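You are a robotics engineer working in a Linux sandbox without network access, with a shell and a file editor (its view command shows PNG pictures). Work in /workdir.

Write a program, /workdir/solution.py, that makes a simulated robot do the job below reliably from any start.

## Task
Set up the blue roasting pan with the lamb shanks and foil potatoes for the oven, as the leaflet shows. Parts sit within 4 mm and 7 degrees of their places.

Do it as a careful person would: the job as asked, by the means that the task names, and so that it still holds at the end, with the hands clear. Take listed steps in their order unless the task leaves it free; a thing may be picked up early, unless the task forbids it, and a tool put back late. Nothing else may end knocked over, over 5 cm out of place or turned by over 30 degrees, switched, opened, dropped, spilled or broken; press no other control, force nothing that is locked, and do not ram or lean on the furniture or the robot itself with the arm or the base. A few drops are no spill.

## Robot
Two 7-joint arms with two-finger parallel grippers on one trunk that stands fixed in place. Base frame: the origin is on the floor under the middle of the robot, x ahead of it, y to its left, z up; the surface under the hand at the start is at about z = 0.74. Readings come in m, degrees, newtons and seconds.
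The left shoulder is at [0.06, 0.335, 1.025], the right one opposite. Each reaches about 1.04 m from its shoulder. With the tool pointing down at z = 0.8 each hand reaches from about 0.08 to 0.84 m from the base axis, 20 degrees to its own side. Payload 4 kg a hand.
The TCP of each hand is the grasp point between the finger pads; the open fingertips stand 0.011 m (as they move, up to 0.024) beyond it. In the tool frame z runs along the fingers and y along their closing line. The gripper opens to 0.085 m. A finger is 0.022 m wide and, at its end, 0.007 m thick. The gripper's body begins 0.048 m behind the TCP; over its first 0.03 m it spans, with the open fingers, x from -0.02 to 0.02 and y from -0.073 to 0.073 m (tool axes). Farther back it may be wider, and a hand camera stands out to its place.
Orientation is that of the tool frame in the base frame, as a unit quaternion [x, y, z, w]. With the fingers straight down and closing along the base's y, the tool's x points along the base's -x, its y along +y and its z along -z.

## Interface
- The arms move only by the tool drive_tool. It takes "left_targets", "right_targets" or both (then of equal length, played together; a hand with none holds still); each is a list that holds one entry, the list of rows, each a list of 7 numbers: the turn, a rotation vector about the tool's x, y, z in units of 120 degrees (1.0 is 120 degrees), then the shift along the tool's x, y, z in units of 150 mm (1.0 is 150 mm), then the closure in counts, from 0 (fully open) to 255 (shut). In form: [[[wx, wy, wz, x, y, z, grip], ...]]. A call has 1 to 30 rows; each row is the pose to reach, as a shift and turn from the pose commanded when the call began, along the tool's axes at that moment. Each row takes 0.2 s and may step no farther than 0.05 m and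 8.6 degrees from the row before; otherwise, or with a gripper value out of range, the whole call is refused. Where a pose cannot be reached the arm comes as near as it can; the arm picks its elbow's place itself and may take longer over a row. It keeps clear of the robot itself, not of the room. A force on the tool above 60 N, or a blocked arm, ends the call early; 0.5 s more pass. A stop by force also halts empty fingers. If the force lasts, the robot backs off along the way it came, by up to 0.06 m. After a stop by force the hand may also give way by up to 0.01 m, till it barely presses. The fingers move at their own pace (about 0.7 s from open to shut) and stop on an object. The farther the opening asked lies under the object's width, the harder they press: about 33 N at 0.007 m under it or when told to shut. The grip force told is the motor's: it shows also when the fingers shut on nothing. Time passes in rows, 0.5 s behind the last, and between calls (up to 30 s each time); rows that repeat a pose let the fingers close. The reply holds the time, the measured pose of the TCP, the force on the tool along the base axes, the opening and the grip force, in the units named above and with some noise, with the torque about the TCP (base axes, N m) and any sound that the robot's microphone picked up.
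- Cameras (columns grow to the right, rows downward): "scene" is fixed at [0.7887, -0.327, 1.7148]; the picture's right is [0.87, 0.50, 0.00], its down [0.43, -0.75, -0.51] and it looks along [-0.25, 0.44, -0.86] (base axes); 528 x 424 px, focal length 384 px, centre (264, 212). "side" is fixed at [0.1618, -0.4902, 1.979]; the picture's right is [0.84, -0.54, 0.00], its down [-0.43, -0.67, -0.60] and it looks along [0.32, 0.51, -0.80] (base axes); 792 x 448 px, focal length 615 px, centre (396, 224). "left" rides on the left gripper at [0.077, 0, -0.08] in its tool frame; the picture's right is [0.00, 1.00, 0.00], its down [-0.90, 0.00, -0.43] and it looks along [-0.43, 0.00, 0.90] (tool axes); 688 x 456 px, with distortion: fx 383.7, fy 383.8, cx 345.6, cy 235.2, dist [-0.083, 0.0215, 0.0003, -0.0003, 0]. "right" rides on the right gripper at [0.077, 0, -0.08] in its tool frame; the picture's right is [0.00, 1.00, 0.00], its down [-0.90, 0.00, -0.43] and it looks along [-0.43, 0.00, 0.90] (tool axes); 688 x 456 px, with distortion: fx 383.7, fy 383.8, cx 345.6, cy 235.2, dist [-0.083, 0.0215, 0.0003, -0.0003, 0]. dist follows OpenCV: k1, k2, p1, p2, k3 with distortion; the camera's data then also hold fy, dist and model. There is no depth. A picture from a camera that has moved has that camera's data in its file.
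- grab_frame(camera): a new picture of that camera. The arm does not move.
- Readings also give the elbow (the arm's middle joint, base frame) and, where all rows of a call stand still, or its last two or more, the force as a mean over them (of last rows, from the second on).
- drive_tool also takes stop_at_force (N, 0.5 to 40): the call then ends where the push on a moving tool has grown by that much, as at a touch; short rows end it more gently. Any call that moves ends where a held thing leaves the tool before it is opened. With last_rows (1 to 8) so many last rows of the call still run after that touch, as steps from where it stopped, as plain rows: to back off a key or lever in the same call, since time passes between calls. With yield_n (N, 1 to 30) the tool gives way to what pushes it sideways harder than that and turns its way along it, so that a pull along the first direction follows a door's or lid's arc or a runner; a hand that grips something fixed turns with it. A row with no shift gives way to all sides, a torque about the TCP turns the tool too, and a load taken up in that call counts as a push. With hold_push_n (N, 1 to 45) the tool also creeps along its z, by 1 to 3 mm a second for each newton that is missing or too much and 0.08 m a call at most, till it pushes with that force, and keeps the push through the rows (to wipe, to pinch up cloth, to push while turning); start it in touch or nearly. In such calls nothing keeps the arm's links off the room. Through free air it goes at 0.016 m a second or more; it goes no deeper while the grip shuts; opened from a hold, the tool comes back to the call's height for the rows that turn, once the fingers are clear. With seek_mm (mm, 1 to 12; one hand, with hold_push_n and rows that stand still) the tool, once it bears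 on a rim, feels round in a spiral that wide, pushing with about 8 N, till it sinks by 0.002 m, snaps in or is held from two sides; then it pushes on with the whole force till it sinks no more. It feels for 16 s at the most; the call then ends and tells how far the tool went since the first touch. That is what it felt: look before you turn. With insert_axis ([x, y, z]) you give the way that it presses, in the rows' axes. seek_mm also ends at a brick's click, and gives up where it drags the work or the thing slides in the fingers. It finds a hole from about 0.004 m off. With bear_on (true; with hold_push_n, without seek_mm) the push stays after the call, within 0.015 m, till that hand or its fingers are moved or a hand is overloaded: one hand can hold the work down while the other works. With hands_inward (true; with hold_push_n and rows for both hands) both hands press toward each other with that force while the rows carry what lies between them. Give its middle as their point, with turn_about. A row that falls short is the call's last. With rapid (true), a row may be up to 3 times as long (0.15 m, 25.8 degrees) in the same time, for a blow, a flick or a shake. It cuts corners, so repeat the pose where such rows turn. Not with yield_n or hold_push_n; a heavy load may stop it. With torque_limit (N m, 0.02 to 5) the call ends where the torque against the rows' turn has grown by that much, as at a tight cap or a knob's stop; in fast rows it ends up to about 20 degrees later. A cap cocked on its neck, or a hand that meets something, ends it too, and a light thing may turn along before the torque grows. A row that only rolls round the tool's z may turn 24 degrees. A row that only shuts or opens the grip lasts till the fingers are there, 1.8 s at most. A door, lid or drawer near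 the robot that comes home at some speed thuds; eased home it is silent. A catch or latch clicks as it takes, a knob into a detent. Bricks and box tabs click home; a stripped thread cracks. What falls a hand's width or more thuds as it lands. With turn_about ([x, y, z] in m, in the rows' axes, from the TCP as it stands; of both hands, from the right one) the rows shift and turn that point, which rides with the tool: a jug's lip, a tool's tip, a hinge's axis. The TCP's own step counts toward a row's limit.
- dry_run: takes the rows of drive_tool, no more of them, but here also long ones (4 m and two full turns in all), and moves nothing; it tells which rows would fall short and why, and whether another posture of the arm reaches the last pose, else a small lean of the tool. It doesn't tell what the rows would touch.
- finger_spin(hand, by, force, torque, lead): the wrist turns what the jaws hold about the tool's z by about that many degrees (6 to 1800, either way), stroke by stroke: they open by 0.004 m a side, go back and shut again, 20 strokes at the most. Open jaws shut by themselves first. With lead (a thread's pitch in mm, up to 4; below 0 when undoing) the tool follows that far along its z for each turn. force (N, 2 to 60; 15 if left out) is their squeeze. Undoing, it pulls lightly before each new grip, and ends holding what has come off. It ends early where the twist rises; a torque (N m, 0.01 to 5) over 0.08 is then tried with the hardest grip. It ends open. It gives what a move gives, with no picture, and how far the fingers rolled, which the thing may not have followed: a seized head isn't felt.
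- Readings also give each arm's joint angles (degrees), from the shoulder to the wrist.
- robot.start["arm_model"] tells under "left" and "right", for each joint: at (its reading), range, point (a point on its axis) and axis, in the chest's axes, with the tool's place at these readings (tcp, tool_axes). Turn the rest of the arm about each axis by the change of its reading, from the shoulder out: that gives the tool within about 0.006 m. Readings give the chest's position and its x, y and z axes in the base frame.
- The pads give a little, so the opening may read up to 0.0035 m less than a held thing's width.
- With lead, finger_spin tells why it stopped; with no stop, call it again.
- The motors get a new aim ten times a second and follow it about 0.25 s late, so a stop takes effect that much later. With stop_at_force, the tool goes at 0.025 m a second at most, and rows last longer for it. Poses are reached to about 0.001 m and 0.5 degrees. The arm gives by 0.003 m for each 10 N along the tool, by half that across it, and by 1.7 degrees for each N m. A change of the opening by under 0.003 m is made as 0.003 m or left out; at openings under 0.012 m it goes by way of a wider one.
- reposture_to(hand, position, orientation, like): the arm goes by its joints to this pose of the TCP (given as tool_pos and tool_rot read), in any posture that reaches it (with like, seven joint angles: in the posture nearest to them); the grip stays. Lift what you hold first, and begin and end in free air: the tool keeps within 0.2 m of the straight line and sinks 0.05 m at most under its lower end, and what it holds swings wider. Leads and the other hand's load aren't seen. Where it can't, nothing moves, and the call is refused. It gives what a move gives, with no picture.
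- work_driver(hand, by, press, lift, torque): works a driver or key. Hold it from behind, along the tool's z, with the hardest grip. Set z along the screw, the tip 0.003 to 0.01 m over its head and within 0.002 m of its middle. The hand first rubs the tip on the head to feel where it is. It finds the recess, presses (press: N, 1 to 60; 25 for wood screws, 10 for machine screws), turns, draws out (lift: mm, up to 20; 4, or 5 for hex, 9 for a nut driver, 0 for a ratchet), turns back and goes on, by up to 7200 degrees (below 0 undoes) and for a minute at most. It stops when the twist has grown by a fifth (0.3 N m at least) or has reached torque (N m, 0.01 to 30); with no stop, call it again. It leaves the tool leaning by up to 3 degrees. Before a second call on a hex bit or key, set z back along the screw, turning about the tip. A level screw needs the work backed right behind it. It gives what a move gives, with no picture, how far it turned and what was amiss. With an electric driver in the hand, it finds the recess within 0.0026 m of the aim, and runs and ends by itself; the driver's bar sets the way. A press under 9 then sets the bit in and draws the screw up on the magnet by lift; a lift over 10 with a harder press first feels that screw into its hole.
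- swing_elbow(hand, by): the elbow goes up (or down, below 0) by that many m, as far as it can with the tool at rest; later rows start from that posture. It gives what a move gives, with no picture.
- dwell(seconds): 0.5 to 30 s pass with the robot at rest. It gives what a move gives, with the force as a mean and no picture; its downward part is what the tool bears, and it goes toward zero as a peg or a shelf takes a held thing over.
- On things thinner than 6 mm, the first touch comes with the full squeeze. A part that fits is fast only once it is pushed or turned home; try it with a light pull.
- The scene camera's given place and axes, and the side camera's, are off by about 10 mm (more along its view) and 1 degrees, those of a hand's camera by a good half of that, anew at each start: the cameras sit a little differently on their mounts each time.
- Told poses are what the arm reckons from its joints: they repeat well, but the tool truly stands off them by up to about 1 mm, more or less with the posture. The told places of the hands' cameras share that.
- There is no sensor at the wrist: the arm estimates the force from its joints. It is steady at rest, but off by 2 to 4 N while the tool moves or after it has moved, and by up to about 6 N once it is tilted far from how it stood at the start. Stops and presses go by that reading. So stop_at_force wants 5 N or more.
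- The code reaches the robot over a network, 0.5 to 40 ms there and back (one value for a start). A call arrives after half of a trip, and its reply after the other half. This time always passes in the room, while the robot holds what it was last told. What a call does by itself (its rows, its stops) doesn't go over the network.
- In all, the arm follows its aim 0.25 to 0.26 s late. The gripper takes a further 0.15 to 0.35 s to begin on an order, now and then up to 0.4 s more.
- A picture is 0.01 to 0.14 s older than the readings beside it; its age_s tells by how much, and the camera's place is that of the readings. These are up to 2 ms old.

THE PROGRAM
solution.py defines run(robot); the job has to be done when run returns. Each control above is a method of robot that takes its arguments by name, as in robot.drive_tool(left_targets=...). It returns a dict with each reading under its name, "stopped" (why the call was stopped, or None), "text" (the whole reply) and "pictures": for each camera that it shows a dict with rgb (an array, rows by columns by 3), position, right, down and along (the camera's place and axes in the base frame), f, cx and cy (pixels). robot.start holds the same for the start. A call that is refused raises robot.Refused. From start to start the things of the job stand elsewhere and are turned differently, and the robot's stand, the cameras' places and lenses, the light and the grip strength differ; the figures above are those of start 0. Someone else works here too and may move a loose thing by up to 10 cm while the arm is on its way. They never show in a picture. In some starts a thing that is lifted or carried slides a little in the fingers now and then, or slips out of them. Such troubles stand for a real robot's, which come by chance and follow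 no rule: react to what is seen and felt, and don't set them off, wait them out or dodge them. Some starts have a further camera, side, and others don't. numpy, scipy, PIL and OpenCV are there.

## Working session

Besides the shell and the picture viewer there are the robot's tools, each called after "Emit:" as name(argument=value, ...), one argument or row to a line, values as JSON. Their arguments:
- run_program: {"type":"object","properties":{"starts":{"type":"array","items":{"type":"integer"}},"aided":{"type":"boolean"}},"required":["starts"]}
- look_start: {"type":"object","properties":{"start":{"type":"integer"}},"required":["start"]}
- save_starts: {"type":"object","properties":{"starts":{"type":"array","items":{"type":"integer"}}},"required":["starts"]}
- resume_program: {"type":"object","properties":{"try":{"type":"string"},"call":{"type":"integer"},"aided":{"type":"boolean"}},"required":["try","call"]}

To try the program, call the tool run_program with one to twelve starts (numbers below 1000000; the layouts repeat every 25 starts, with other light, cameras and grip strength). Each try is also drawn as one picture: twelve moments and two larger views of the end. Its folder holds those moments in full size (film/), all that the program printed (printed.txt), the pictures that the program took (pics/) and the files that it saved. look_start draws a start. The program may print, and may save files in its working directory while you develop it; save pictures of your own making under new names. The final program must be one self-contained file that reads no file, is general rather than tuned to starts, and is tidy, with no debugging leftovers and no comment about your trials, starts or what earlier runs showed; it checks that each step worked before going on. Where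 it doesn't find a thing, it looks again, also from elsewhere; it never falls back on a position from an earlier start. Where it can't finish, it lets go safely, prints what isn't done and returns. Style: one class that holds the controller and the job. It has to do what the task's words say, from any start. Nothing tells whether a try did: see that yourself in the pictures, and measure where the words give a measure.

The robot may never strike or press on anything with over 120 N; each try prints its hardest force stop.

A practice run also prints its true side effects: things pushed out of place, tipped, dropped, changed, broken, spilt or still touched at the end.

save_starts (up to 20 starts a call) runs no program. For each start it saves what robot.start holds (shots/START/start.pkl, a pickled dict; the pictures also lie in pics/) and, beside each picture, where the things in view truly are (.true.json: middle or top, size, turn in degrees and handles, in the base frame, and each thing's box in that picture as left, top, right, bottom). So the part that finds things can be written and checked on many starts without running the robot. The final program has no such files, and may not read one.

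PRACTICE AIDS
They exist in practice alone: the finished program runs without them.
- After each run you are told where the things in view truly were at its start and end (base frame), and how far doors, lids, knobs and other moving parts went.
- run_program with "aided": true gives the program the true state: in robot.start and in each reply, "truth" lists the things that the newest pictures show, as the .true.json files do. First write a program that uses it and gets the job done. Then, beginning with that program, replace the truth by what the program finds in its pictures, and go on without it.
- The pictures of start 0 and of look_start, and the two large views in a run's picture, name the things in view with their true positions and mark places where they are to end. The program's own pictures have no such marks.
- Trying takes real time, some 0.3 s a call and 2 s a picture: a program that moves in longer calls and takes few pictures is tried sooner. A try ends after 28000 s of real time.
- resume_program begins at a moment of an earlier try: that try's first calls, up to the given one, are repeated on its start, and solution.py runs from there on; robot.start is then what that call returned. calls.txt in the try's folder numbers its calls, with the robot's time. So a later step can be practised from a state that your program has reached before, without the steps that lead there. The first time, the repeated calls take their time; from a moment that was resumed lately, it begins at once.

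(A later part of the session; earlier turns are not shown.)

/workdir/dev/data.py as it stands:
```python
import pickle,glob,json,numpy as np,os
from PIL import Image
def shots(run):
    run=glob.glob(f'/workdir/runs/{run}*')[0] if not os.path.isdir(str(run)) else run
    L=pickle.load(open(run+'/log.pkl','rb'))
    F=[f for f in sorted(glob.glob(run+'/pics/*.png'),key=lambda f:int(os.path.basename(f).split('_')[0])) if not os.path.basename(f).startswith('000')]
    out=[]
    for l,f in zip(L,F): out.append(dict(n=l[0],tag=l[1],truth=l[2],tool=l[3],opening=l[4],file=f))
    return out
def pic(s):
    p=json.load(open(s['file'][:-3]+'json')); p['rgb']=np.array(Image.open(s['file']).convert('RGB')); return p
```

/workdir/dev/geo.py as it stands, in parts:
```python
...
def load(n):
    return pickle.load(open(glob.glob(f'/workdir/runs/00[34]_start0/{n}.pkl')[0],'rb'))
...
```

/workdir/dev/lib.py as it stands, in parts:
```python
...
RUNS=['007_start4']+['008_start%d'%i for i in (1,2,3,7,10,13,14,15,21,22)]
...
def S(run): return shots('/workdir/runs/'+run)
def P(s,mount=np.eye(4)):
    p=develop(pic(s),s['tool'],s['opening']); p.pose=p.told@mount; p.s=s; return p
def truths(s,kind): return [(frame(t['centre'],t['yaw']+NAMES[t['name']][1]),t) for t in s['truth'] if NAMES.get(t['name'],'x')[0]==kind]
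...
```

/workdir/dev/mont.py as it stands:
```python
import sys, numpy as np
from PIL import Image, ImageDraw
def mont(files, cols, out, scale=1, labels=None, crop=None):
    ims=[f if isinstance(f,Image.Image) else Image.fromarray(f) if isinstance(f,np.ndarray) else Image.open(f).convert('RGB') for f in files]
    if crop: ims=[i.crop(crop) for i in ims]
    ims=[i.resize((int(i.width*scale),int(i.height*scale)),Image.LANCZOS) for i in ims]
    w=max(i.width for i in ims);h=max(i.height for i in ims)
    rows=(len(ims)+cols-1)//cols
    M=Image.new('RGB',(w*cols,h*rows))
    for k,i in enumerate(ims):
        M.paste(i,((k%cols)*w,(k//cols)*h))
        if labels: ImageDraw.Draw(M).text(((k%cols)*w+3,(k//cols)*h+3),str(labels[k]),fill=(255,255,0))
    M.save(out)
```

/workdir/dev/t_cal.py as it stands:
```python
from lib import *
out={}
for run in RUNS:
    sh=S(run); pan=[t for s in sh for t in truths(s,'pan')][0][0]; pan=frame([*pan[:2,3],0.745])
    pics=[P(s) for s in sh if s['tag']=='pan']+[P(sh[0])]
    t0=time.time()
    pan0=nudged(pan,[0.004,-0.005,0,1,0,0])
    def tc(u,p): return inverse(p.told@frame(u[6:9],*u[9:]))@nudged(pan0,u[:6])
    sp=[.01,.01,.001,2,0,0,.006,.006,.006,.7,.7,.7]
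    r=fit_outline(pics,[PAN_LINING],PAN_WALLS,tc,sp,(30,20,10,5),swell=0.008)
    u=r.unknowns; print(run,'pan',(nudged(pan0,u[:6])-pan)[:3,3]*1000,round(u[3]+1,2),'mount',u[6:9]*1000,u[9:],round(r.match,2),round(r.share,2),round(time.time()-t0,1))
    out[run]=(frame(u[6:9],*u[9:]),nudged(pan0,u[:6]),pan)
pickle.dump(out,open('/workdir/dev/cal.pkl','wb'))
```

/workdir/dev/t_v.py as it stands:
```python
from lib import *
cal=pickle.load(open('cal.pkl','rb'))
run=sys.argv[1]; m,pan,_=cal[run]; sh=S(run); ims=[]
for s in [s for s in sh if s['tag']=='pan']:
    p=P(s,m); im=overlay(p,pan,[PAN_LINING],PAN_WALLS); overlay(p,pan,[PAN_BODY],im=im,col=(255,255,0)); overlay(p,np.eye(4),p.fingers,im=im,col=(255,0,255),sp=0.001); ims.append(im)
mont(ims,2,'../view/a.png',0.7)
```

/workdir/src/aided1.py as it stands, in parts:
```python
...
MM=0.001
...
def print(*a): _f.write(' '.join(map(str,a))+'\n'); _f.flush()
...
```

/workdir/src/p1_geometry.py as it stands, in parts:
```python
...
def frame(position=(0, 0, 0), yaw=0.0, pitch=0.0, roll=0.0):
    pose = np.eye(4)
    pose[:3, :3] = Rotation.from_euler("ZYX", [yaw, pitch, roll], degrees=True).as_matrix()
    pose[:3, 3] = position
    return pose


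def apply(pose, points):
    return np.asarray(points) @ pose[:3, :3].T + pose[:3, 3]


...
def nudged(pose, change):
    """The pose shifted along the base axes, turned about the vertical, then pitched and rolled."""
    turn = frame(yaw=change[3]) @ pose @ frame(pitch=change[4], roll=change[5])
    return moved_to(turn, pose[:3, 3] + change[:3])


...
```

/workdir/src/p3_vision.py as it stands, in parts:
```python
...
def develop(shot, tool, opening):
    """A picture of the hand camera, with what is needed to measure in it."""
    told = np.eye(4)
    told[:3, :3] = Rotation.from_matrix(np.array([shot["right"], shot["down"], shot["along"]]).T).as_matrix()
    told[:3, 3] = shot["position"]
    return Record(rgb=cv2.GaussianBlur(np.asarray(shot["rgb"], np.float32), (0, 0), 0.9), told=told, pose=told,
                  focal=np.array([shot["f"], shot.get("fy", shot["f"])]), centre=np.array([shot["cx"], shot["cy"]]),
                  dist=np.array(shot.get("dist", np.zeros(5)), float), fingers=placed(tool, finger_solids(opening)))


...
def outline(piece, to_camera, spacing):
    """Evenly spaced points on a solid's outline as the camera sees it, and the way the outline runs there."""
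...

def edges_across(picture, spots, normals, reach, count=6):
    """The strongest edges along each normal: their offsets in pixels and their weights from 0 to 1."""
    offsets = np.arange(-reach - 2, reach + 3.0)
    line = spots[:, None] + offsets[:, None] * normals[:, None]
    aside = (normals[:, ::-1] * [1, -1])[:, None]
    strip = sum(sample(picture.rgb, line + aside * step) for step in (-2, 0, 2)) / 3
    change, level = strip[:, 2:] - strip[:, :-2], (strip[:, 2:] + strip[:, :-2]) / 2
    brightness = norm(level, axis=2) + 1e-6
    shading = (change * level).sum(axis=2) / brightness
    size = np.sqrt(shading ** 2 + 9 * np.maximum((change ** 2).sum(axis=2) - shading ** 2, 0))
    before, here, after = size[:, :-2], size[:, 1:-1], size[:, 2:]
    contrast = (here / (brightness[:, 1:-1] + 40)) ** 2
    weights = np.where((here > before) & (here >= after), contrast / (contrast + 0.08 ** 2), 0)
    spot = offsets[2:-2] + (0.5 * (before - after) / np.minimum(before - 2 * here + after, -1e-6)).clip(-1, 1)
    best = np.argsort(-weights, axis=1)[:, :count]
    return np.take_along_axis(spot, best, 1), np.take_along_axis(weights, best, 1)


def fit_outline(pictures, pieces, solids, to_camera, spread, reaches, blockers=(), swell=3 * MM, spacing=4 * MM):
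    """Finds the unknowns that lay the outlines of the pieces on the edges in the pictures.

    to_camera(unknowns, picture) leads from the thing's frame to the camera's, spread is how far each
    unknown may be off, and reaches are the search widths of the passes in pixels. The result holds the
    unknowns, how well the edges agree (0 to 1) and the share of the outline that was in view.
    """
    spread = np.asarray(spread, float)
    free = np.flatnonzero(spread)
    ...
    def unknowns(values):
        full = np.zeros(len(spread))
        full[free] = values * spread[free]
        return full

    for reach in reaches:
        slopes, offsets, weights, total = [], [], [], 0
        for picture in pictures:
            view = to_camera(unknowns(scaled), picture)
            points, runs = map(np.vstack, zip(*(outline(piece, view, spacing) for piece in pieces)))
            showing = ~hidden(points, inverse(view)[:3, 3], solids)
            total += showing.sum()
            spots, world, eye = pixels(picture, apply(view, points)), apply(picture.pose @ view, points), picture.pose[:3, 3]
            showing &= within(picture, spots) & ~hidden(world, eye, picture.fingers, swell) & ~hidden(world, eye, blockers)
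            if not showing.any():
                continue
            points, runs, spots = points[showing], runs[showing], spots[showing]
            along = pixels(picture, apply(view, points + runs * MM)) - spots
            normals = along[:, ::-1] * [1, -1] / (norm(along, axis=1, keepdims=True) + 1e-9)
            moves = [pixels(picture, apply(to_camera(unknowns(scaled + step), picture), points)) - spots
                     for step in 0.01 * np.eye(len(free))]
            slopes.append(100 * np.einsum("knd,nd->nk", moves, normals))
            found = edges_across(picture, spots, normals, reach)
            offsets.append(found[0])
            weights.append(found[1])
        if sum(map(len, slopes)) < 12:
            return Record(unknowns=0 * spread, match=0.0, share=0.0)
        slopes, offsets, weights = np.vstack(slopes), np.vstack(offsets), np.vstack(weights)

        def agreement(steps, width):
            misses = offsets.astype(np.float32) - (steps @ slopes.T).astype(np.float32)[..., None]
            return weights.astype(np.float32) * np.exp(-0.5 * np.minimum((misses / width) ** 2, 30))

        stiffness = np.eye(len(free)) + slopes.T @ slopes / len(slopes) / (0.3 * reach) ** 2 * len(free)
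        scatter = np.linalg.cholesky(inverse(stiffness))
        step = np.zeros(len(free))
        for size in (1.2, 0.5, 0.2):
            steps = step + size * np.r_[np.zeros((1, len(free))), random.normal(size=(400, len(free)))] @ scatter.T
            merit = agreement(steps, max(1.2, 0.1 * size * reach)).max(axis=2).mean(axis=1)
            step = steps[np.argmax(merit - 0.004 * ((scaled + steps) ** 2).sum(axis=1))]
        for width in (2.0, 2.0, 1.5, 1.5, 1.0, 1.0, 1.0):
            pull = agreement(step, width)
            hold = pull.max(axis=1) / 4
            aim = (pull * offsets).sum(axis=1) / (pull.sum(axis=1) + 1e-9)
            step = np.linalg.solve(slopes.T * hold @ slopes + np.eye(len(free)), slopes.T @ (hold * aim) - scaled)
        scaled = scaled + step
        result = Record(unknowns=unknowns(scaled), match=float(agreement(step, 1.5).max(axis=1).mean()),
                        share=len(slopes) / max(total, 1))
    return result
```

View /workdir/view/a.png

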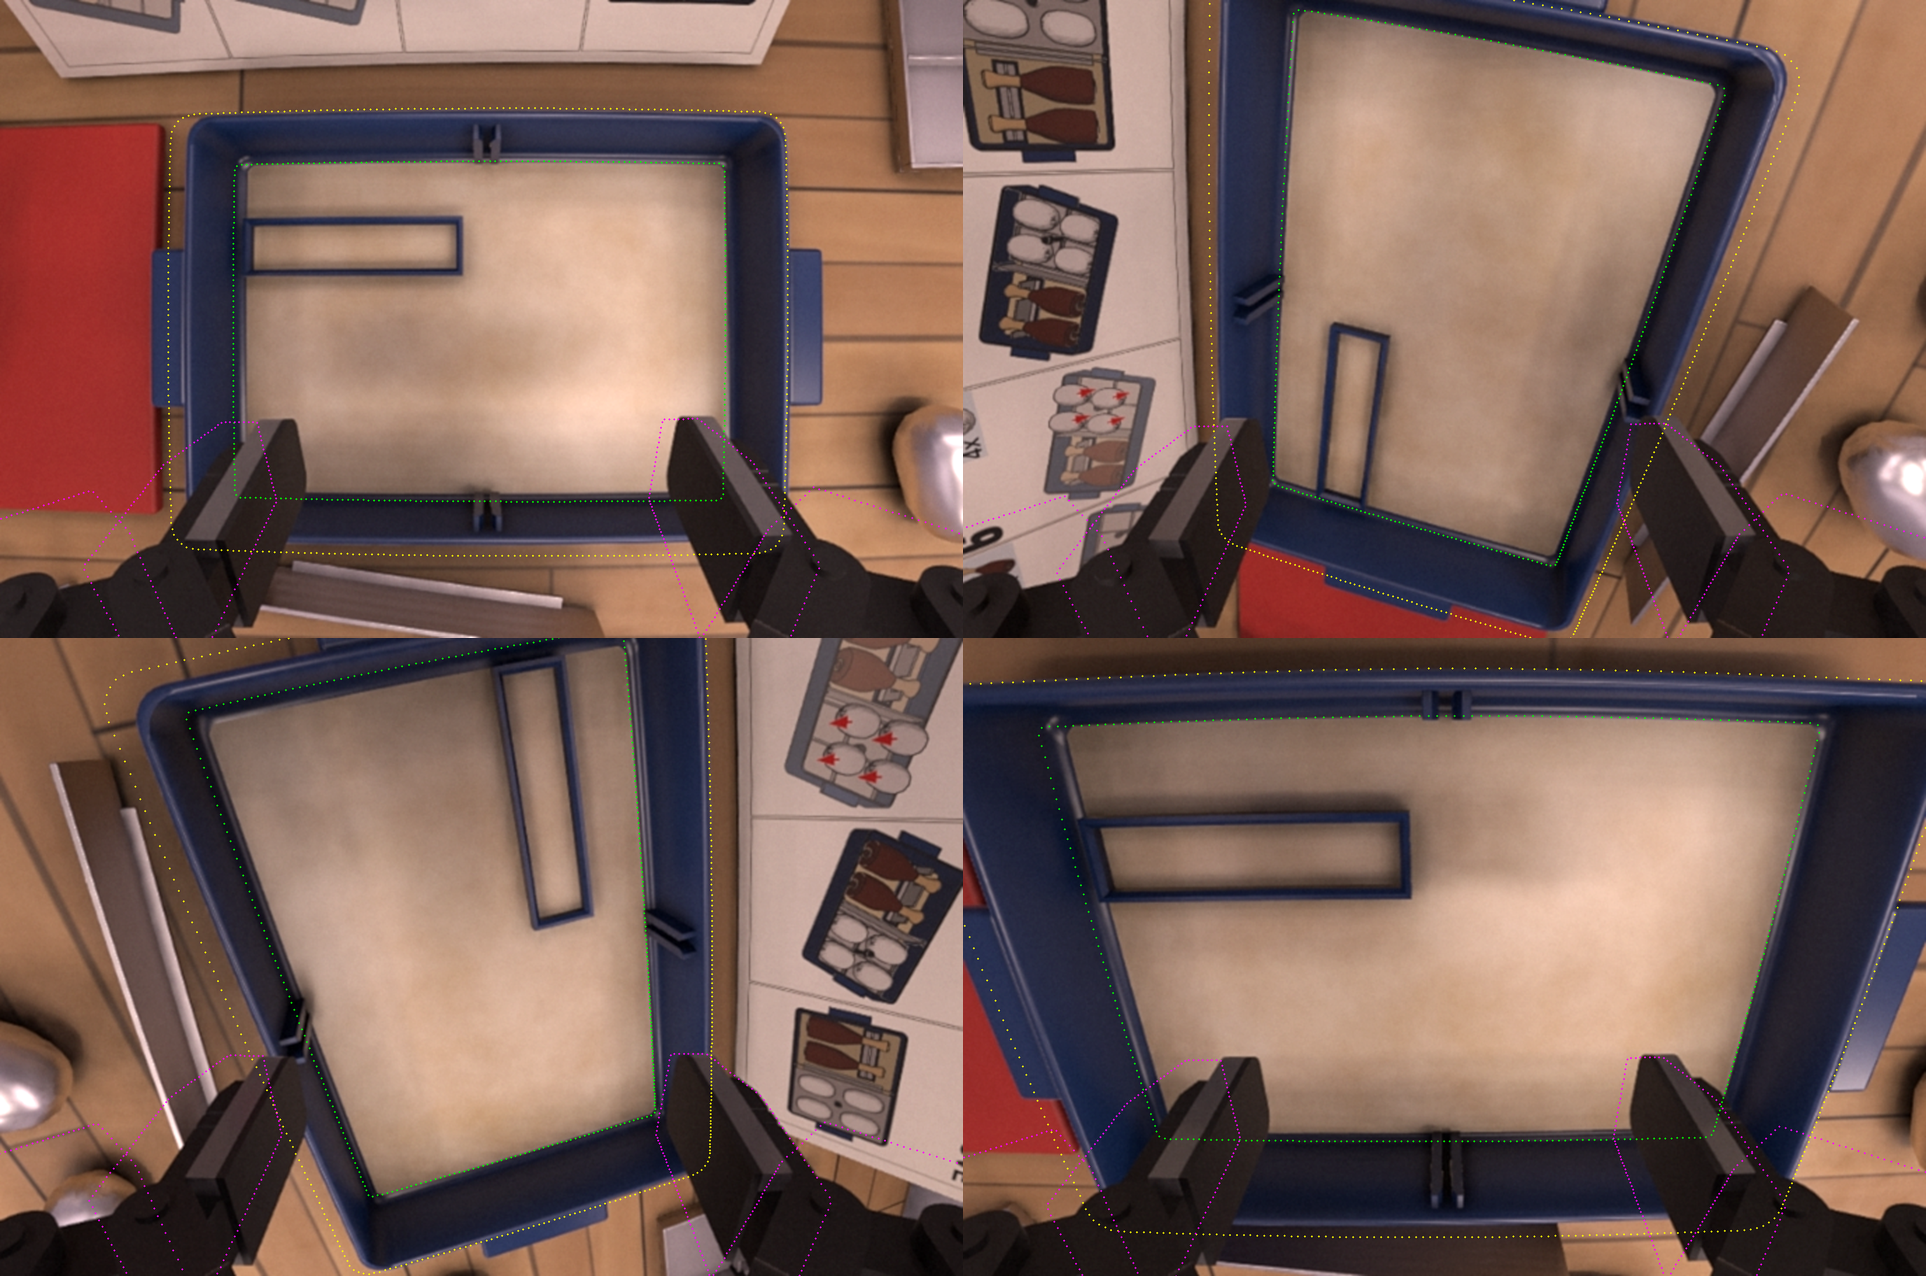

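```bash
cd /workdir; python3 - <<'E'
s=open('src/p3_vision.py').read()
s=s.replace('''def edges_across(picture, spots, normals, reach, count=6):
    """The strongest edges along each normal: their offsets in pixels and their weights from 0 to 1."""''','''def edges_across(picture, spots, normals, reach, cue, count=6):
    """The strongest edges along each outward normal: their offsets in pixels and their weights from 0 to 1.

    A cue tells how the colour inside differs from that outside; without one any change counts.
    """''')
s=s.replace('''    before, here, after = size''','''    if cue is not None:
        size = np.maximum(-change @ cue, 0)
    before, here, after = size''')
s=s.replace('''reaches, blockers=(), swell=3 * MM, spacing=4 * MM):''','''reaches, blockers=(), swell=3 * MM, cue=None):''')
s=s.replace("outline(piece, view, spacing) for","outline(piece, view, 4 * MM) for")
s=s.replace("edges_across(picture, spots, normals, reach)\n","edges_across(picture, spots, normals, reach, cue)\n")
a=s.index("        stiffness = np.eye"); b=s.index("        scaled = scaled + step")
s=s[:a]+'''        def merit(steps, width):
            return agreement(steps, width).max(axis=-1).mean(axis=-1) - 0.004 * ((scaled + steps) ** 2).sum(axis=-1)

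        def settle(step, widths):
            for width in widths:
                pull = agreement(step, width)
                hold = pull.max(axis=1) / 4
                aim = (pull * offsets).sum(axis=1) / (pull.sum(axis=1) + 1e-9)
                step = np.linalg.solve(slopes.T * hold @ slopes + np.eye(len(free)), slopes.T @ (hold * aim) - scaled)
            return step

        stiffness = np.eye(len(free)) + slopes.T @ slopes / len(slopes) / (0.3 * reach) ** 2 * len(free)
        scatter = np.linalg.cholesky(inverse(stiffness))
        step = np.zeros(len(free))
        for size in (1.2, 0.5, 0.2):
            steps = step + size * np.r_[np.zeros((1, len(free))), random.normal(size=(400, len(free)))] @ scatter.T
            step = steps[np.argmax(merit(steps, max(1.2, 0.1 * size * reach)))]
        step = max(settle(step, np.geomspace(2, 1, 6)), settle(0 * step, np.geomspace(reach / 2, 1, 14)),
                   key=lambda step: merit(step, 1.5))
'''+s[b:]
open('src/p3_vision.py','w').write(s)
E
cd dev; cat > t_ba.py <<'E'
from lib import *
from scipy.optimize import least_squares
sift=cv2.SIFT_create(contrastThreshold=0.012); out={}
mask=np.full((456,688),255,np.uint8); mask[290:,:240]=0; mask[290:,450:]=0
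for run in RUNS:
    sh=[s for s in S(run) if s['tag'] in('survey','pan','look divider','look rest','look rack','check divider','check rest')][:14]
    V=[P(s) for s in sh]; F=[]
    for s,p in zip(sh,V):
        k,d=sift.detectAndCompute(cv2.cvtColor(pic(s)['rgb'],cv2.COLOR_RGB2GRAY),mask)
        K=np.array([[p.focal[0],0,p.centre[0]],[0,p.focal[1],p.centre[1]],[0,0,1]])
        n=cv2.undistortPointsIter(np.array([x.pt for x in k]).reshape(-1,1,2)-0.25,K,p.dist,None,None,(3,30,1e-9)).reshape(-1,2); n=np.c_[n,np.ones(len(n))]
        F.append((n/norm(n,axis=1,keepdims=True),d))
    def resid(a,b,ua,ub,M):
        A,B=V[a].told@M,V[b].told@M; ta,tb=A[:3,3],B[:3,3]; da,db=ua@A[:3,:3].T,ub@B[:3,:3].T
        n=np.cross(da,db); nn=norm(n,axis=1); s=np.einsum('ij,ij->i',np.cross(tb-ta,db),n)/nn**2
        return (n@(tb-ta))/nn, ta+da*s[:,None], nn, s
    L=[]
    for a,b in itertools.combinations(range(len(V)),2):
        if norm(V[a].told[:3,3]-V[b].told[:3,3])<0.03: continue
        m=[x for x,y in cv2.BFMatcher().knnMatch(F[a][1],F[b][1],2) if x.distance<0.65*y.distance]
        if len(m)<6: continue
        ua=F[a][0][[x.queryIdx for x in m]]; ub=F[b][0][[x.trainIdx for x in m]]
        r,X,nn,s=resid(a,b,ua,ub,np.eye(4)); ok=(abs(r)<0.02)&(X[:,2]>0.70)&(X[:,2]<1.0)&(s>0.08)&(nn>0.12)
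        if ok.sum()>=6: L.append((a,b,ua[ok][:60],ub[ok][:60]))
    def f(c):
        M=frame(c[:3]/1000,*c[3:]); return np.concatenate([resid(*m,M)[0] for m in L])*1000
    c=np.zeros(6)
    for sc in (3,1,0.3): c=least_squares(f,c,loss='cauchy',f_scale=sc).x
    M=frame(c[:3]/1000,*c[3:]); Z=np.concatenate([resid(*m,M)[1][abs(resid(*m,M)[0])<0.0005,2] for m in L]); Z=Z[abs(Z-.74)<.008]
    print(run,len(L),len(f(c)),c,np.median(abs(f(c))).round(2),'z',round(np.median(Z)*1000,1)); out[run]=c
pickle.dump(out,open('ba.pkl','wb'))
E
python3 t_ba.py; sed -i 's/swell=0.008)/swell=0.008,cue=np.array([.5,0,-.5]))/' t_cal.py; python3 t_cal.py
```

```text
007_start4 27 380 [-0.4  -3.98  6.54 -0.11 -0.34  0.06] 0.44 z 740.6
008_start1 20 332 [-0.38  3.84 -8.31  0.21  0.29  0.17] 0.31 z 741.4
008_start2 28 458 [-1.85  8.    0.15  0.07 -0.4  -0.02] 0.41 z 741.0
008_start3 31 445 [  2.25   2.89 -15.61  -0.42  -0.17  -0.09] 0.4 z 739.0
008_start7 27 451 [-3.51 -0.23 -4.37 -0.48 -0.36  0.03] 0.39 z 741.3
008_start10 32 389 [-0.72  1.92  0.33 -0.15 -0.35 -0.44] 0.45 z 740.7
008_start13 21 290 [ 4.2   3.55 19.22  0.25  0.11 -0.19] 0.72 z 738.8
008_start14 21 372 [ 1.34  0.84  1.49  0.06  0.34 -0.44] 0.56 z 739.0
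008_start15 28 440 [ 6.68  0.74 19.29 -0.24  0.29 -0.39] 0.34 z 738.5
008_start21 33 451 [-4.62 -7.45  1.14  0.32 -0.04 -0.23] 0.44 z 739.8
008_start22 18 354 [ -3.28   1.02 -11.95  -0.11   0.25   0.07] 0.25 z 740.6
007_start4 pan [ 1.92 -0.42  0.12] 0.08 mount [-1.1  -4.1   5.77] [-0.22 -0.18 -0.01] 0.29 0.81 0.4
008_start1 pan [-0.34 -1.49 -0.46] -0.3 mount [ 0.38  2.77 -7.94] [0.46 0.11 0.07] 0.34 0.77 0.3
008_start2 pan [ 0.87  0.98 -0.75] 0.22 mount [-2.61  7.68  0.66] [-0.   -0.2  -0.06] 0.22 0.83 0.3
008_start3 pan [ 1.01 -1.52 -0.32] -0.29 mount [  2.79   3.28 -16.37] [-0.12 -0.29 -0.06] 0.31 0.86 0.3
008_start7 pan [1.8  0.97 0.24] 0.21 mount [-4.04 -1.73 -4.06] [-0.56 -0.24 -0.14] 0.25 0.83 0.3
008_start10 pan [ 0.61 -2.21  0.2 ] 0.06 mount [-0.63  1.54  0.04] [-0.15 -0.34 -0.46] 0.28 0.82 0.3
008_start13 pan [-0.62  0.75  0.21] 0.38 mount [ 5.11  4.44 15.72] [-0.12 -0.06 -0.09] 0.21 0.71 0.3
008_start14 pan [ 1.23  0.74 -0.03] 0.55 mount [0.67 1.46 1.29] [-0.32  0.48 -0.33] 0.27 0.74 0.3
008_start15 pan [ 0.43  0.91 -0.13] 0.13 mount [ 6.34  2.42 17.26] [-0.34  0.38 -0.28] 0.32 0.78 0.4
008_start21 pan [1.18 0.04 0.07] 0.13 mount [-4.7  -7.56 -0.29] [ 0.18 -0.02 -0.27] 0.26 0.82 0.3
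008_start22 pan [ 0.68  1.6  -0.43] 0.1 mount [ -3.09   0.59 -11.98] [-0.15  0.24  0.1 ] 0.3 0.77 0.3
```

```bash
cd /workdir/dev; cat > t_cal2.py <<'E'
from lib import *
cal=pickle.load(open('cal.pkl','rb')); cue=np.array([1.5,0,-1.5])
for run in RUNS:
    m,pan,true=cal[run]; sh=S(run); print(run,end=' ')
    for s in [s for s in sh if s['tag'] in('pan','above divider','check divider','above rest')][:7]:
        p=P(s,m); tc=lambda u,p: inverse(p.pose)@nudged(true,u)
        r=fit_outline([p],[PAN_LINING],PAN_WALLS,tc,[.003,.003,.003,1,0,0],(12,5),cue=cue)
        print('%4.1f %4.1f %4.1f %5.2f %.2f|'%(*r.unknowns[:3]*1000,r.unknowns[3],r.match),end='')
    print()
E
python3 t_cal2.py; python3 -c "
import json,glob
for r in (1,2,3,14):
    f=sorted(glob.glob(f'/workdir/runs/008_start{r}/pics/*left.json'))[3]; print(open(f).read().replace('\n','').replace('  ',''))
"
```

```text
007_start4  1.7 -0.4  0.0  0.05 0.73| 1.9 -0.6  0.3  0.03 0.76| 2.0 -0.5  0.2  0.07 0.72| 1.9 -0.3  0.1  0.09 0.77| 2.0 -0.2 -0.0  0.11 0.76| 1.5 -0.3  0.2  0.04 0.70|
008_start1 -0.4 -1.8 -0.5 -0.27 0.75|-0.4 -1.3 -0.5 -0.30 0.80|-0.6 -1.5 -0.8 -0.32 0.74|-0.2 -1.7 -0.4 -0.28 0.77|-0.1 -1.5  0.1 -0.29 0.75|-0.2 -1.6 -0.3 -0.29 0.71|
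008_start2  0.6  0.7 -1.0  0.15 0.64| 0.9  0.9 -0.8  0.24 0.68| 0.9  1.0 -0.6  0.19 0.65| 0.9  1.1 -1.0  0.24 0.66| 0.9  1.5 -0.7  0.22 0.69| 0.8  1.1 -0.8  0.16 0.61| 0.8  1.0 -1.0  0.13 0.53|
008_start3  1.1 -1.6 -0.4 -0.24 0.74| 1.0 -1.5 -0.7 -0.28 0.78| 1.0 -1.5 -0.3 -0.27 0.72| 1.0 -1.4 -0.2 -0.30 0.75| 0.8 -1.5 -0.0 -0.29 0.74| 0.8 -1.2 -0.6 -0.24 0.70| 0.7 -1.2 -0.4 -0.28 0.63|
008_start7  1.9  1.0 -0.0  0.17 0.68| 1.8  1.0  0.2  0.24 0.70| 1.8  1.1  0.4  0.20 0.67| 1.7  0.8  0.2  0.23 0.72| 1.4  0.9  0.4  0.21 0.70| 2.2  0.8  0.4  0.18 0.65| 1.4  0.8  0.1  0.15 0.55|
008_start10  0.7 -2.4  0.2  0.10 0.70| 0.7 -2.0 -0.1  0.04 0.76| 0.4 -2.0  0.6  0.04 0.70| 0.6 -2.4  0.1  0.10 0.72| 0.7 -2.3  0.1  0.05 0.73| 0.4 -1.9  0.2  0.09 0.65| 0.4 -1.8  0.3  0.07 0.59|
008_start13 -0.9  0.9  0.3  0.39 0.65|-0.6  0.3  0.6  0.40 0.68|-0.2  0.8  0.3  0.56 0.67|-0.7  1.0  0.0  0.32 0.66| 0.7  1.0  0.9  0.33 0.72|-1.3  0.8  0.1  0.39 0.61|-0.3  0.1  0.8  0.19 0.55|
008_start14  1.2  0.5 -0.2  0.53 0.69| 1.2  0.9  0.5  0.59 0.75| 1.1  0.6 -0.4  0.49 0.70| 1.2  0.6 -0.2  0.52 0.72| 1.1  0.9 -1.1  0.63 0.70| 0.3  0.7 -0.5  0.51 0.64|
008_start15  0.3  1.0 -0.2  0.09 0.74| 0.4  0.9 -0.2  0.09 0.78| 0.5  0.8 -0.5  0.10 0.80| 0.5  0.9  0.0  0.16 0.76| 0.3  1.2  0.3  0.07 0.80| 0.1  0.7 -0.3  0.07 0.71| 0.4  0.7 -0.3  0.11 0.70|
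008_start21  1.2 -0.3 -0.1  0.14 0.68| 1.1  0.2  0.1  0.14 0.74| 1.1 -0.0  0.1  0.15 0.68| 1.2  0.1  0.0  0.15 0.73| 0.9 -0.1 -0.5  0.12 0.72| 1.0  0.1 -0.3  0.13 0.64| 1.6 -0.1 -0.0  0.15 0.58|
008_start22  0.6  1.1 -0.2  0.07 0.70| 0.7  1.8 -0.6  0.11 0.75| 0.5  1.7 -0.5  0.10 0.69| 0.7  1.3 -0.5  0.13 0.74| 0.5  1.6 -0.5  0.11 0.74| 0.7  1.0 -0.4  0.09 0.67|
{"position": [0.5016, 0.088, 1.1765], "right": [-0.1555, -0.9868, -0.0445], "down": [-0.9718, 0.1447, 0.1858], "along": [-0.1769, 0.0721, -0.9815], "f": 383.7, "cx": 345.6, "cy": 235.2, "fy": 383.8, "dist": [-0.083, 0.0215, 0.0003, -0.0003, 0], "model": "radial", "age_s": 0.032}
{"position": [0.5061, 0.0899, 1.1779], "right": [-0.1507, -0.9878, -0.0381], "down": [-0.9726, 0.1412, 0.1842], "along": [-0.1766, 0.0649, -0.9821], "f": 383.7, "cx": 345.6, "cy": 235.2, "fy": 383.8, "dist": [-0.083, 0.0215, 0.0003, -0.0003, 0], "model": "radial", "age_s": 0.048}
{"position": [0.5064, 0.0854, 1.1727], "right": [-0.1491, -0.9879, -0.0441], "down": [-0.9725, 0.1385, 0.1872], "along": [-0.1788, 0.0709, -0.9813], "f": 383.7, "cx": 345.6, "cy": 235.2, "fy": 383.8, "dist": [-0.083, 0.0215, 0.0003, -0.0003, 0], "model": "radial", "age_s": 0.046}
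{"position": [0.5044, 0.0866, 1.1745], "right": [-0.1549, -0.9868, -0.0488], "down": [-0.972, 0.1434, 0.1861], "along": [-0.1766, 0.0763, -0.9814], "f": 383.7, "cx": 345.6, "cy": 235.2, "fy": 383.8, "dist": [-0.083, 0.0215, 0.0003, -0.0003, 0], "model": "radial", "age_s": 0.115}
```

```bash
cd /workdir/dev; cat > t_x.py <<'E'
from lib import *
for run in ('008_start10','008_start3','008_start14'):
    sh=S(run); print(run,[t['centre']+[t['yaw']] for s in sh[:9] for _,t in truths(s,'pan')][:1],[t['centre']+[t['yaw']] for s in sh[-1:] for _,t in truths(s,'pan')][:1])
    for s in sh[3:20:3]:
        p=P(s); D=inverse(s['tool'])@p.told; print('  ',s['tag'],D[:3,3]*1000,Rotation.from_matrix(D[:3,:3]).as_euler('xyz',degrees=True))
E
python3 t_x.py; cat ../runs/008_start10/printed.txt | tail -5; ls ../runs/008_start10; grep -E "grip|above" ../runs/008_start10/dev.txt | grep err | cut -c1-60
```

```text
008_start10 [[0.68, 0.365, 0.766, -90.0]] [[0.68, 0.365, 0.766, -90.0]]
   survey [ 77.31   1.32 -79.13] [-25.45   0.13  89.94]
   pan [ 78.45   0.1  -79.77] [-25.35  -0.01  89.94]
   look divider [ 77.11   1.35 -79.59] [-25.47   0.06  90.  ]
   hover divider [ 77.1    1.36 -79.85] [-25.43   0.07  89.99]
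   look rest [ 76.9    1.62 -80.05] [-25.54   0.07  89.94]
   hover rest [ 78.12   0.71 -79.71] [-25.39   0.09  90.08]
008_start3 [[0.68, 0.315, 0.766, -90.0]] [[0.68, 0.315, 0.766, -90.0]]
   survey [ 76.88   0.79 -77.17] [-25.45   0.16  89.99]
   pan [ 77.41  -0.82 -77.88] [-25.33   0.01  90.  ]
   look divider [ 76.89   1.03 -77.5 ] [-25.46   0.17  90.11]
   check divider [ 76.51   0.94 -77.69] [-25.41   0.04  89.93]
   above rest [ 74.58   1.01 -77.51] [-25.63  -0.01  89.97]
   hover rack [ 75.74   0.81 -75.47] [-25.6    0.05  90.04]
008_start14 [[0.73, 0.415, 0.766, -90.0]] [[0.73, 0.415, 0.766, -90.0]]
   survey [ 77.77  -0.61 -78.77] [-25.5   -0.01  89.91]
   pan [ 76.94  -1.37 -79.96] [-25.44   0.01  89.93]
   look divider [ 78.12   0.03 -79.38] [-25.45  -0.01  89.97]
   hover divider [ 77.37   0.75 -79.74] [-25.47   0.03  89.9 ]
   look rest [ 77.88   0.52 -79.61] [-25.48  -0.09  89.93]
   look rack [ 77.38  -0.39 -78.85] [-25.46  -0.09  89.99]
calls.txt
dev.txt
film
film.png
log.pkl
pics
printed.txt
solution.py
   grip t=49.8 err [ 0.6 -0.2  0.2] yaw 0 tilt 0 open 0.0027
   grip t=58.7 err [ 0.1  0.1 -0.7] yaw 0 tilt 0 open 0.0027
   above t=62.3 err [ 0.9 -0.1 -1.3] yaw 0 tilt 0 open 0.002
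   grip t=79.8 err [-0.5 -0.1 -0.4] yaw 0 tilt 0 open 0.0039
   grip t=91.9 err [ 1.1  0.1 -0.4] yaw 0 tilt 0 open 0.0039
   above t=97.5 err [ 1.1 -0.4 -3.9] yaw 0 tilt 0 open 0.003
   grip t=118.3 err [ 1.4 -1.9  3.3] yaw 0 tilt 0 open 0.017
   above t=123.1 err [ 0.1 -1.6  2.9] yaw 0 tilt 0 open 0.01
   grip t=144.5 err [-0.6  2.4 -5.9] yaw 0 tilt 0 open 0.055
   above t=147.9 err [-0.1  2.6 -7.2] yaw 0 tilt 3 open 0.05
   grip t=165.6 err [ 0.1 -0.3 -1. ] yaw 0 tilt 0 open 0.053
   above t=168.6 err [ 0.5  0.5 -1.1] yaw 0 tilt 0 open 0.05
   grip t=186.8 err [-1.  -0.1 -0.6] yaw 0 tilt 1 open 0.050
   above t=191.6 err [-0.6 -1.5 -3.2] yaw 1 tilt 7 open 0.04
   grip t=210.5 err [ 0.4 -0.3  0.1] yaw 0 tilt 0 open 0.049
   above t=214.4 err [-0.   0.2  0.4] yaw 0 tilt 1 open 0.04
   grip t=232.1 err [-0.1  0.3  0.1] yaw 0 tilt 1 open 0.051
   above t=235.9 err [-0.   0.4 -0.4] yaw 0 tilt 1 open 0.05
   grip t=257.1 err [-0.3  0.4  0.4] yaw 0 tilt 1 open 0.051
   above t=261.7 err [-0.5  0.1 -0.4] yaw 0 tilt 0 open 0.05
```

```bash
cd /workdir/dev; cat > t_x.py <<'E'
from lib import *
for run in RUNS:
    sh=[s for s in S(run) if 'left' in s['file']]; O=[];A=[]
    for s in sh:
        p=pic(s); O.append((np.array(p['position'])-apply(s['tool'],LENS))*1000)
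    O=np.array(O); print(run,O.mean(0),O.std(0),O.min(0),O.max(0))
    if run=='008_start3': print(np.c_[O,[s['tool'][:3,3] for s in sh]][:16])
E
python3 t_x.py
```

```text
007_start4 [ 1.48  0.19 -0.31] [0.19 0.17 0.18] [ 0.96 -0.15 -0.84] [1.97 0.62 0.11]
008_start1 [-0.01 -1.05 -0.25] [0.18 0.16 0.23] [-0.33 -1.53 -0.7 ] [ 0.45 -0.78  0.6 ]
008_start2 [ 2.02  1.03 -0.66] [0.5  0.65 0.31] [-0.45 -0.48 -1.22] [ 2.59  2.6  -0.03]
008_start3 [ 0.54 -1.21 -2.26] [0.43 0.5  0.42] [-0.33 -2.43 -4.55] [ 1.31  0.05 -1.51]
[[ 0.77 -1.45 -2.36  0.52  0.34  1.1 ]
 [ 0.37 -0.63 -2.57  0.45  0.55  1.08]
 [ 0.41 -0.89 -2.09  0.45  0.1   1.08]
 [ 1.19 -1.24 -2.39  0.68  0.1   1.05]
 [ 0.59 -0.78 -2.78  0.66  0.55  1.05]
 [ 1.05 -1.67 -2.49  0.65  0.32  0.94]
 [ 1.3  -0.28 -1.89  0.65  0.27  0.92]
 [ 1.05 -2.3  -2.05  0.65  0.36  0.92]
 [ 0.22 -1.2  -1.81  0.7   0.32  0.86]
 [ 0.61 -1.12 -2.39  0.5   0.28  0.9 ]
 [ 0.63  0.05 -2.28  0.52  0.27  0.83]
 [-0.06 -1.14 -1.85  0.68  0.31  0.85]
 [ 0.3  -0.95 -2.34  0.66  0.32  0.9 ]
 [ 0.48 -1.01 -2.3   0.41  0.44  0.9 ]
 [-0.21 -1.32 -1.87  0.42  0.44  0.84]
 [ 1.01 -2.43 -2.48  0.73  0.39  0.86]]
008_start7 [ 0.7   1.05 -0.28] [0.16 0.2  0.17] [ 0.38  0.56 -0.72] [1.07 1.47 0.07]
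008_start10 [ 0.34 -1.44 -0.24] [0.16 0.17 0.18] [-0.06 -1.83 -0.68] [ 0.68 -1.07  0.12]
008_start13 [-1.1  -0.14 -0.27] [0.21 0.21 0.17] [-1.53 -0.8  -0.66] [-0.67  0.31  0.19]
008_start14 [ 1.11  0.17 -0.25] [0.16 0.19 0.27] [ 0.73 -0.21 -1.2 ] [1.43 0.59 0.49]
008_start15 [ 0.61  0.87 -0.23] [0.19 0.16 0.15] [ 0.16  0.61 -0.74] [1.05 1.26 0.13]
008_start21 [ 0.99  0.17 -0.22] [0.21 0.2  0.17] [ 0.58 -0.32 -0.55] [1.4  0.61 0.13]
008_start22 [ 0.79  1.32 -0.33] [0.17 0.13 0.15] [ 0.47  1.04 -0.61] [1.15 1.54 0.12]
```

```bash
cd /workdir; sed -i 's/    told\[:3, 3\] = shot\["position"\]/    told[:3, 3] = apply(tool, LENS)/' src/p3_vision.py; cd dev; sed -i 's/\[.5,0,-.5\]/[1.5,0,-1.5]/' t_cal.py; python3 t_cal.py; python3 t_v.py 008_start13
```

```text
007_start4 pan [ 0.45 -0.64  0.26] -0.07 mount [-0.82 -4.12  5.81] [-0.09 -0.23 -0.01] 0.73 0.8 0.4
008_start1 pan [-0.31 -0.46 -0.55] -0.23 mount [-0.19  2.88 -7.44] [0.43 0.21 0.11] 0.76 0.77 0.3
008_start2 pan [ 0.13 -0.11 -0.88] 0.32 mount [-2.88  6.03  0.9 ] [-0.09 -0.13 -0.05] 0.66 0.81 0.3
008_start3 pan [-0.07 -0.18  0.01] -0.17 mount [  1.99   3.38 -14.56] [-0.21 -0.15 -0.08] 0.75 0.85 0.3
008_start7 pan [ 1.02 -0.05  0.55] 0.13 mount [-3.36 -1.71 -4.17] [-0.51 -0.35 -0.15] 0.7 0.83 0.3
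008_start10 pan [ 0.4  -0.79 -0.21] 0.09 mount [-0.54  1.21  0.58] [-0.18 -0.34 -0.48] 0.72 0.81 0.3
008_start13 pan [0.4  0.94 0.39] 0.39 mount [ 4.73  4.3  15.82] [-0.11 -0.   -0.14] 0.65 0.72 0.3
008_start14 pan [-0.07  0.47  0.32] 0.43 mount [0.89 1.65 0.91] [-0.22  0.43 -0.34] 0.71 0.73 0.3
008_start15 pan [-0.31  0.15  0.06] 0.05 mount [ 6.86  2.48 17.2 ] [-0.3   0.26 -0.29] 0.76 0.77 0.3
008_start21 pan [ 0.11 -0.05 -0.04] 0.15 mount [-5.47 -7.65 -0.14] [ 0.19  0.06 -0.26] 0.71 0.81 0.3
008_start22 pan [-0.2   0.3  -0.55] 0.21 mount [ -3.37   0.78 -11.56] [-0.25  0.3   0.13] 0.72 0.77 0.3
```

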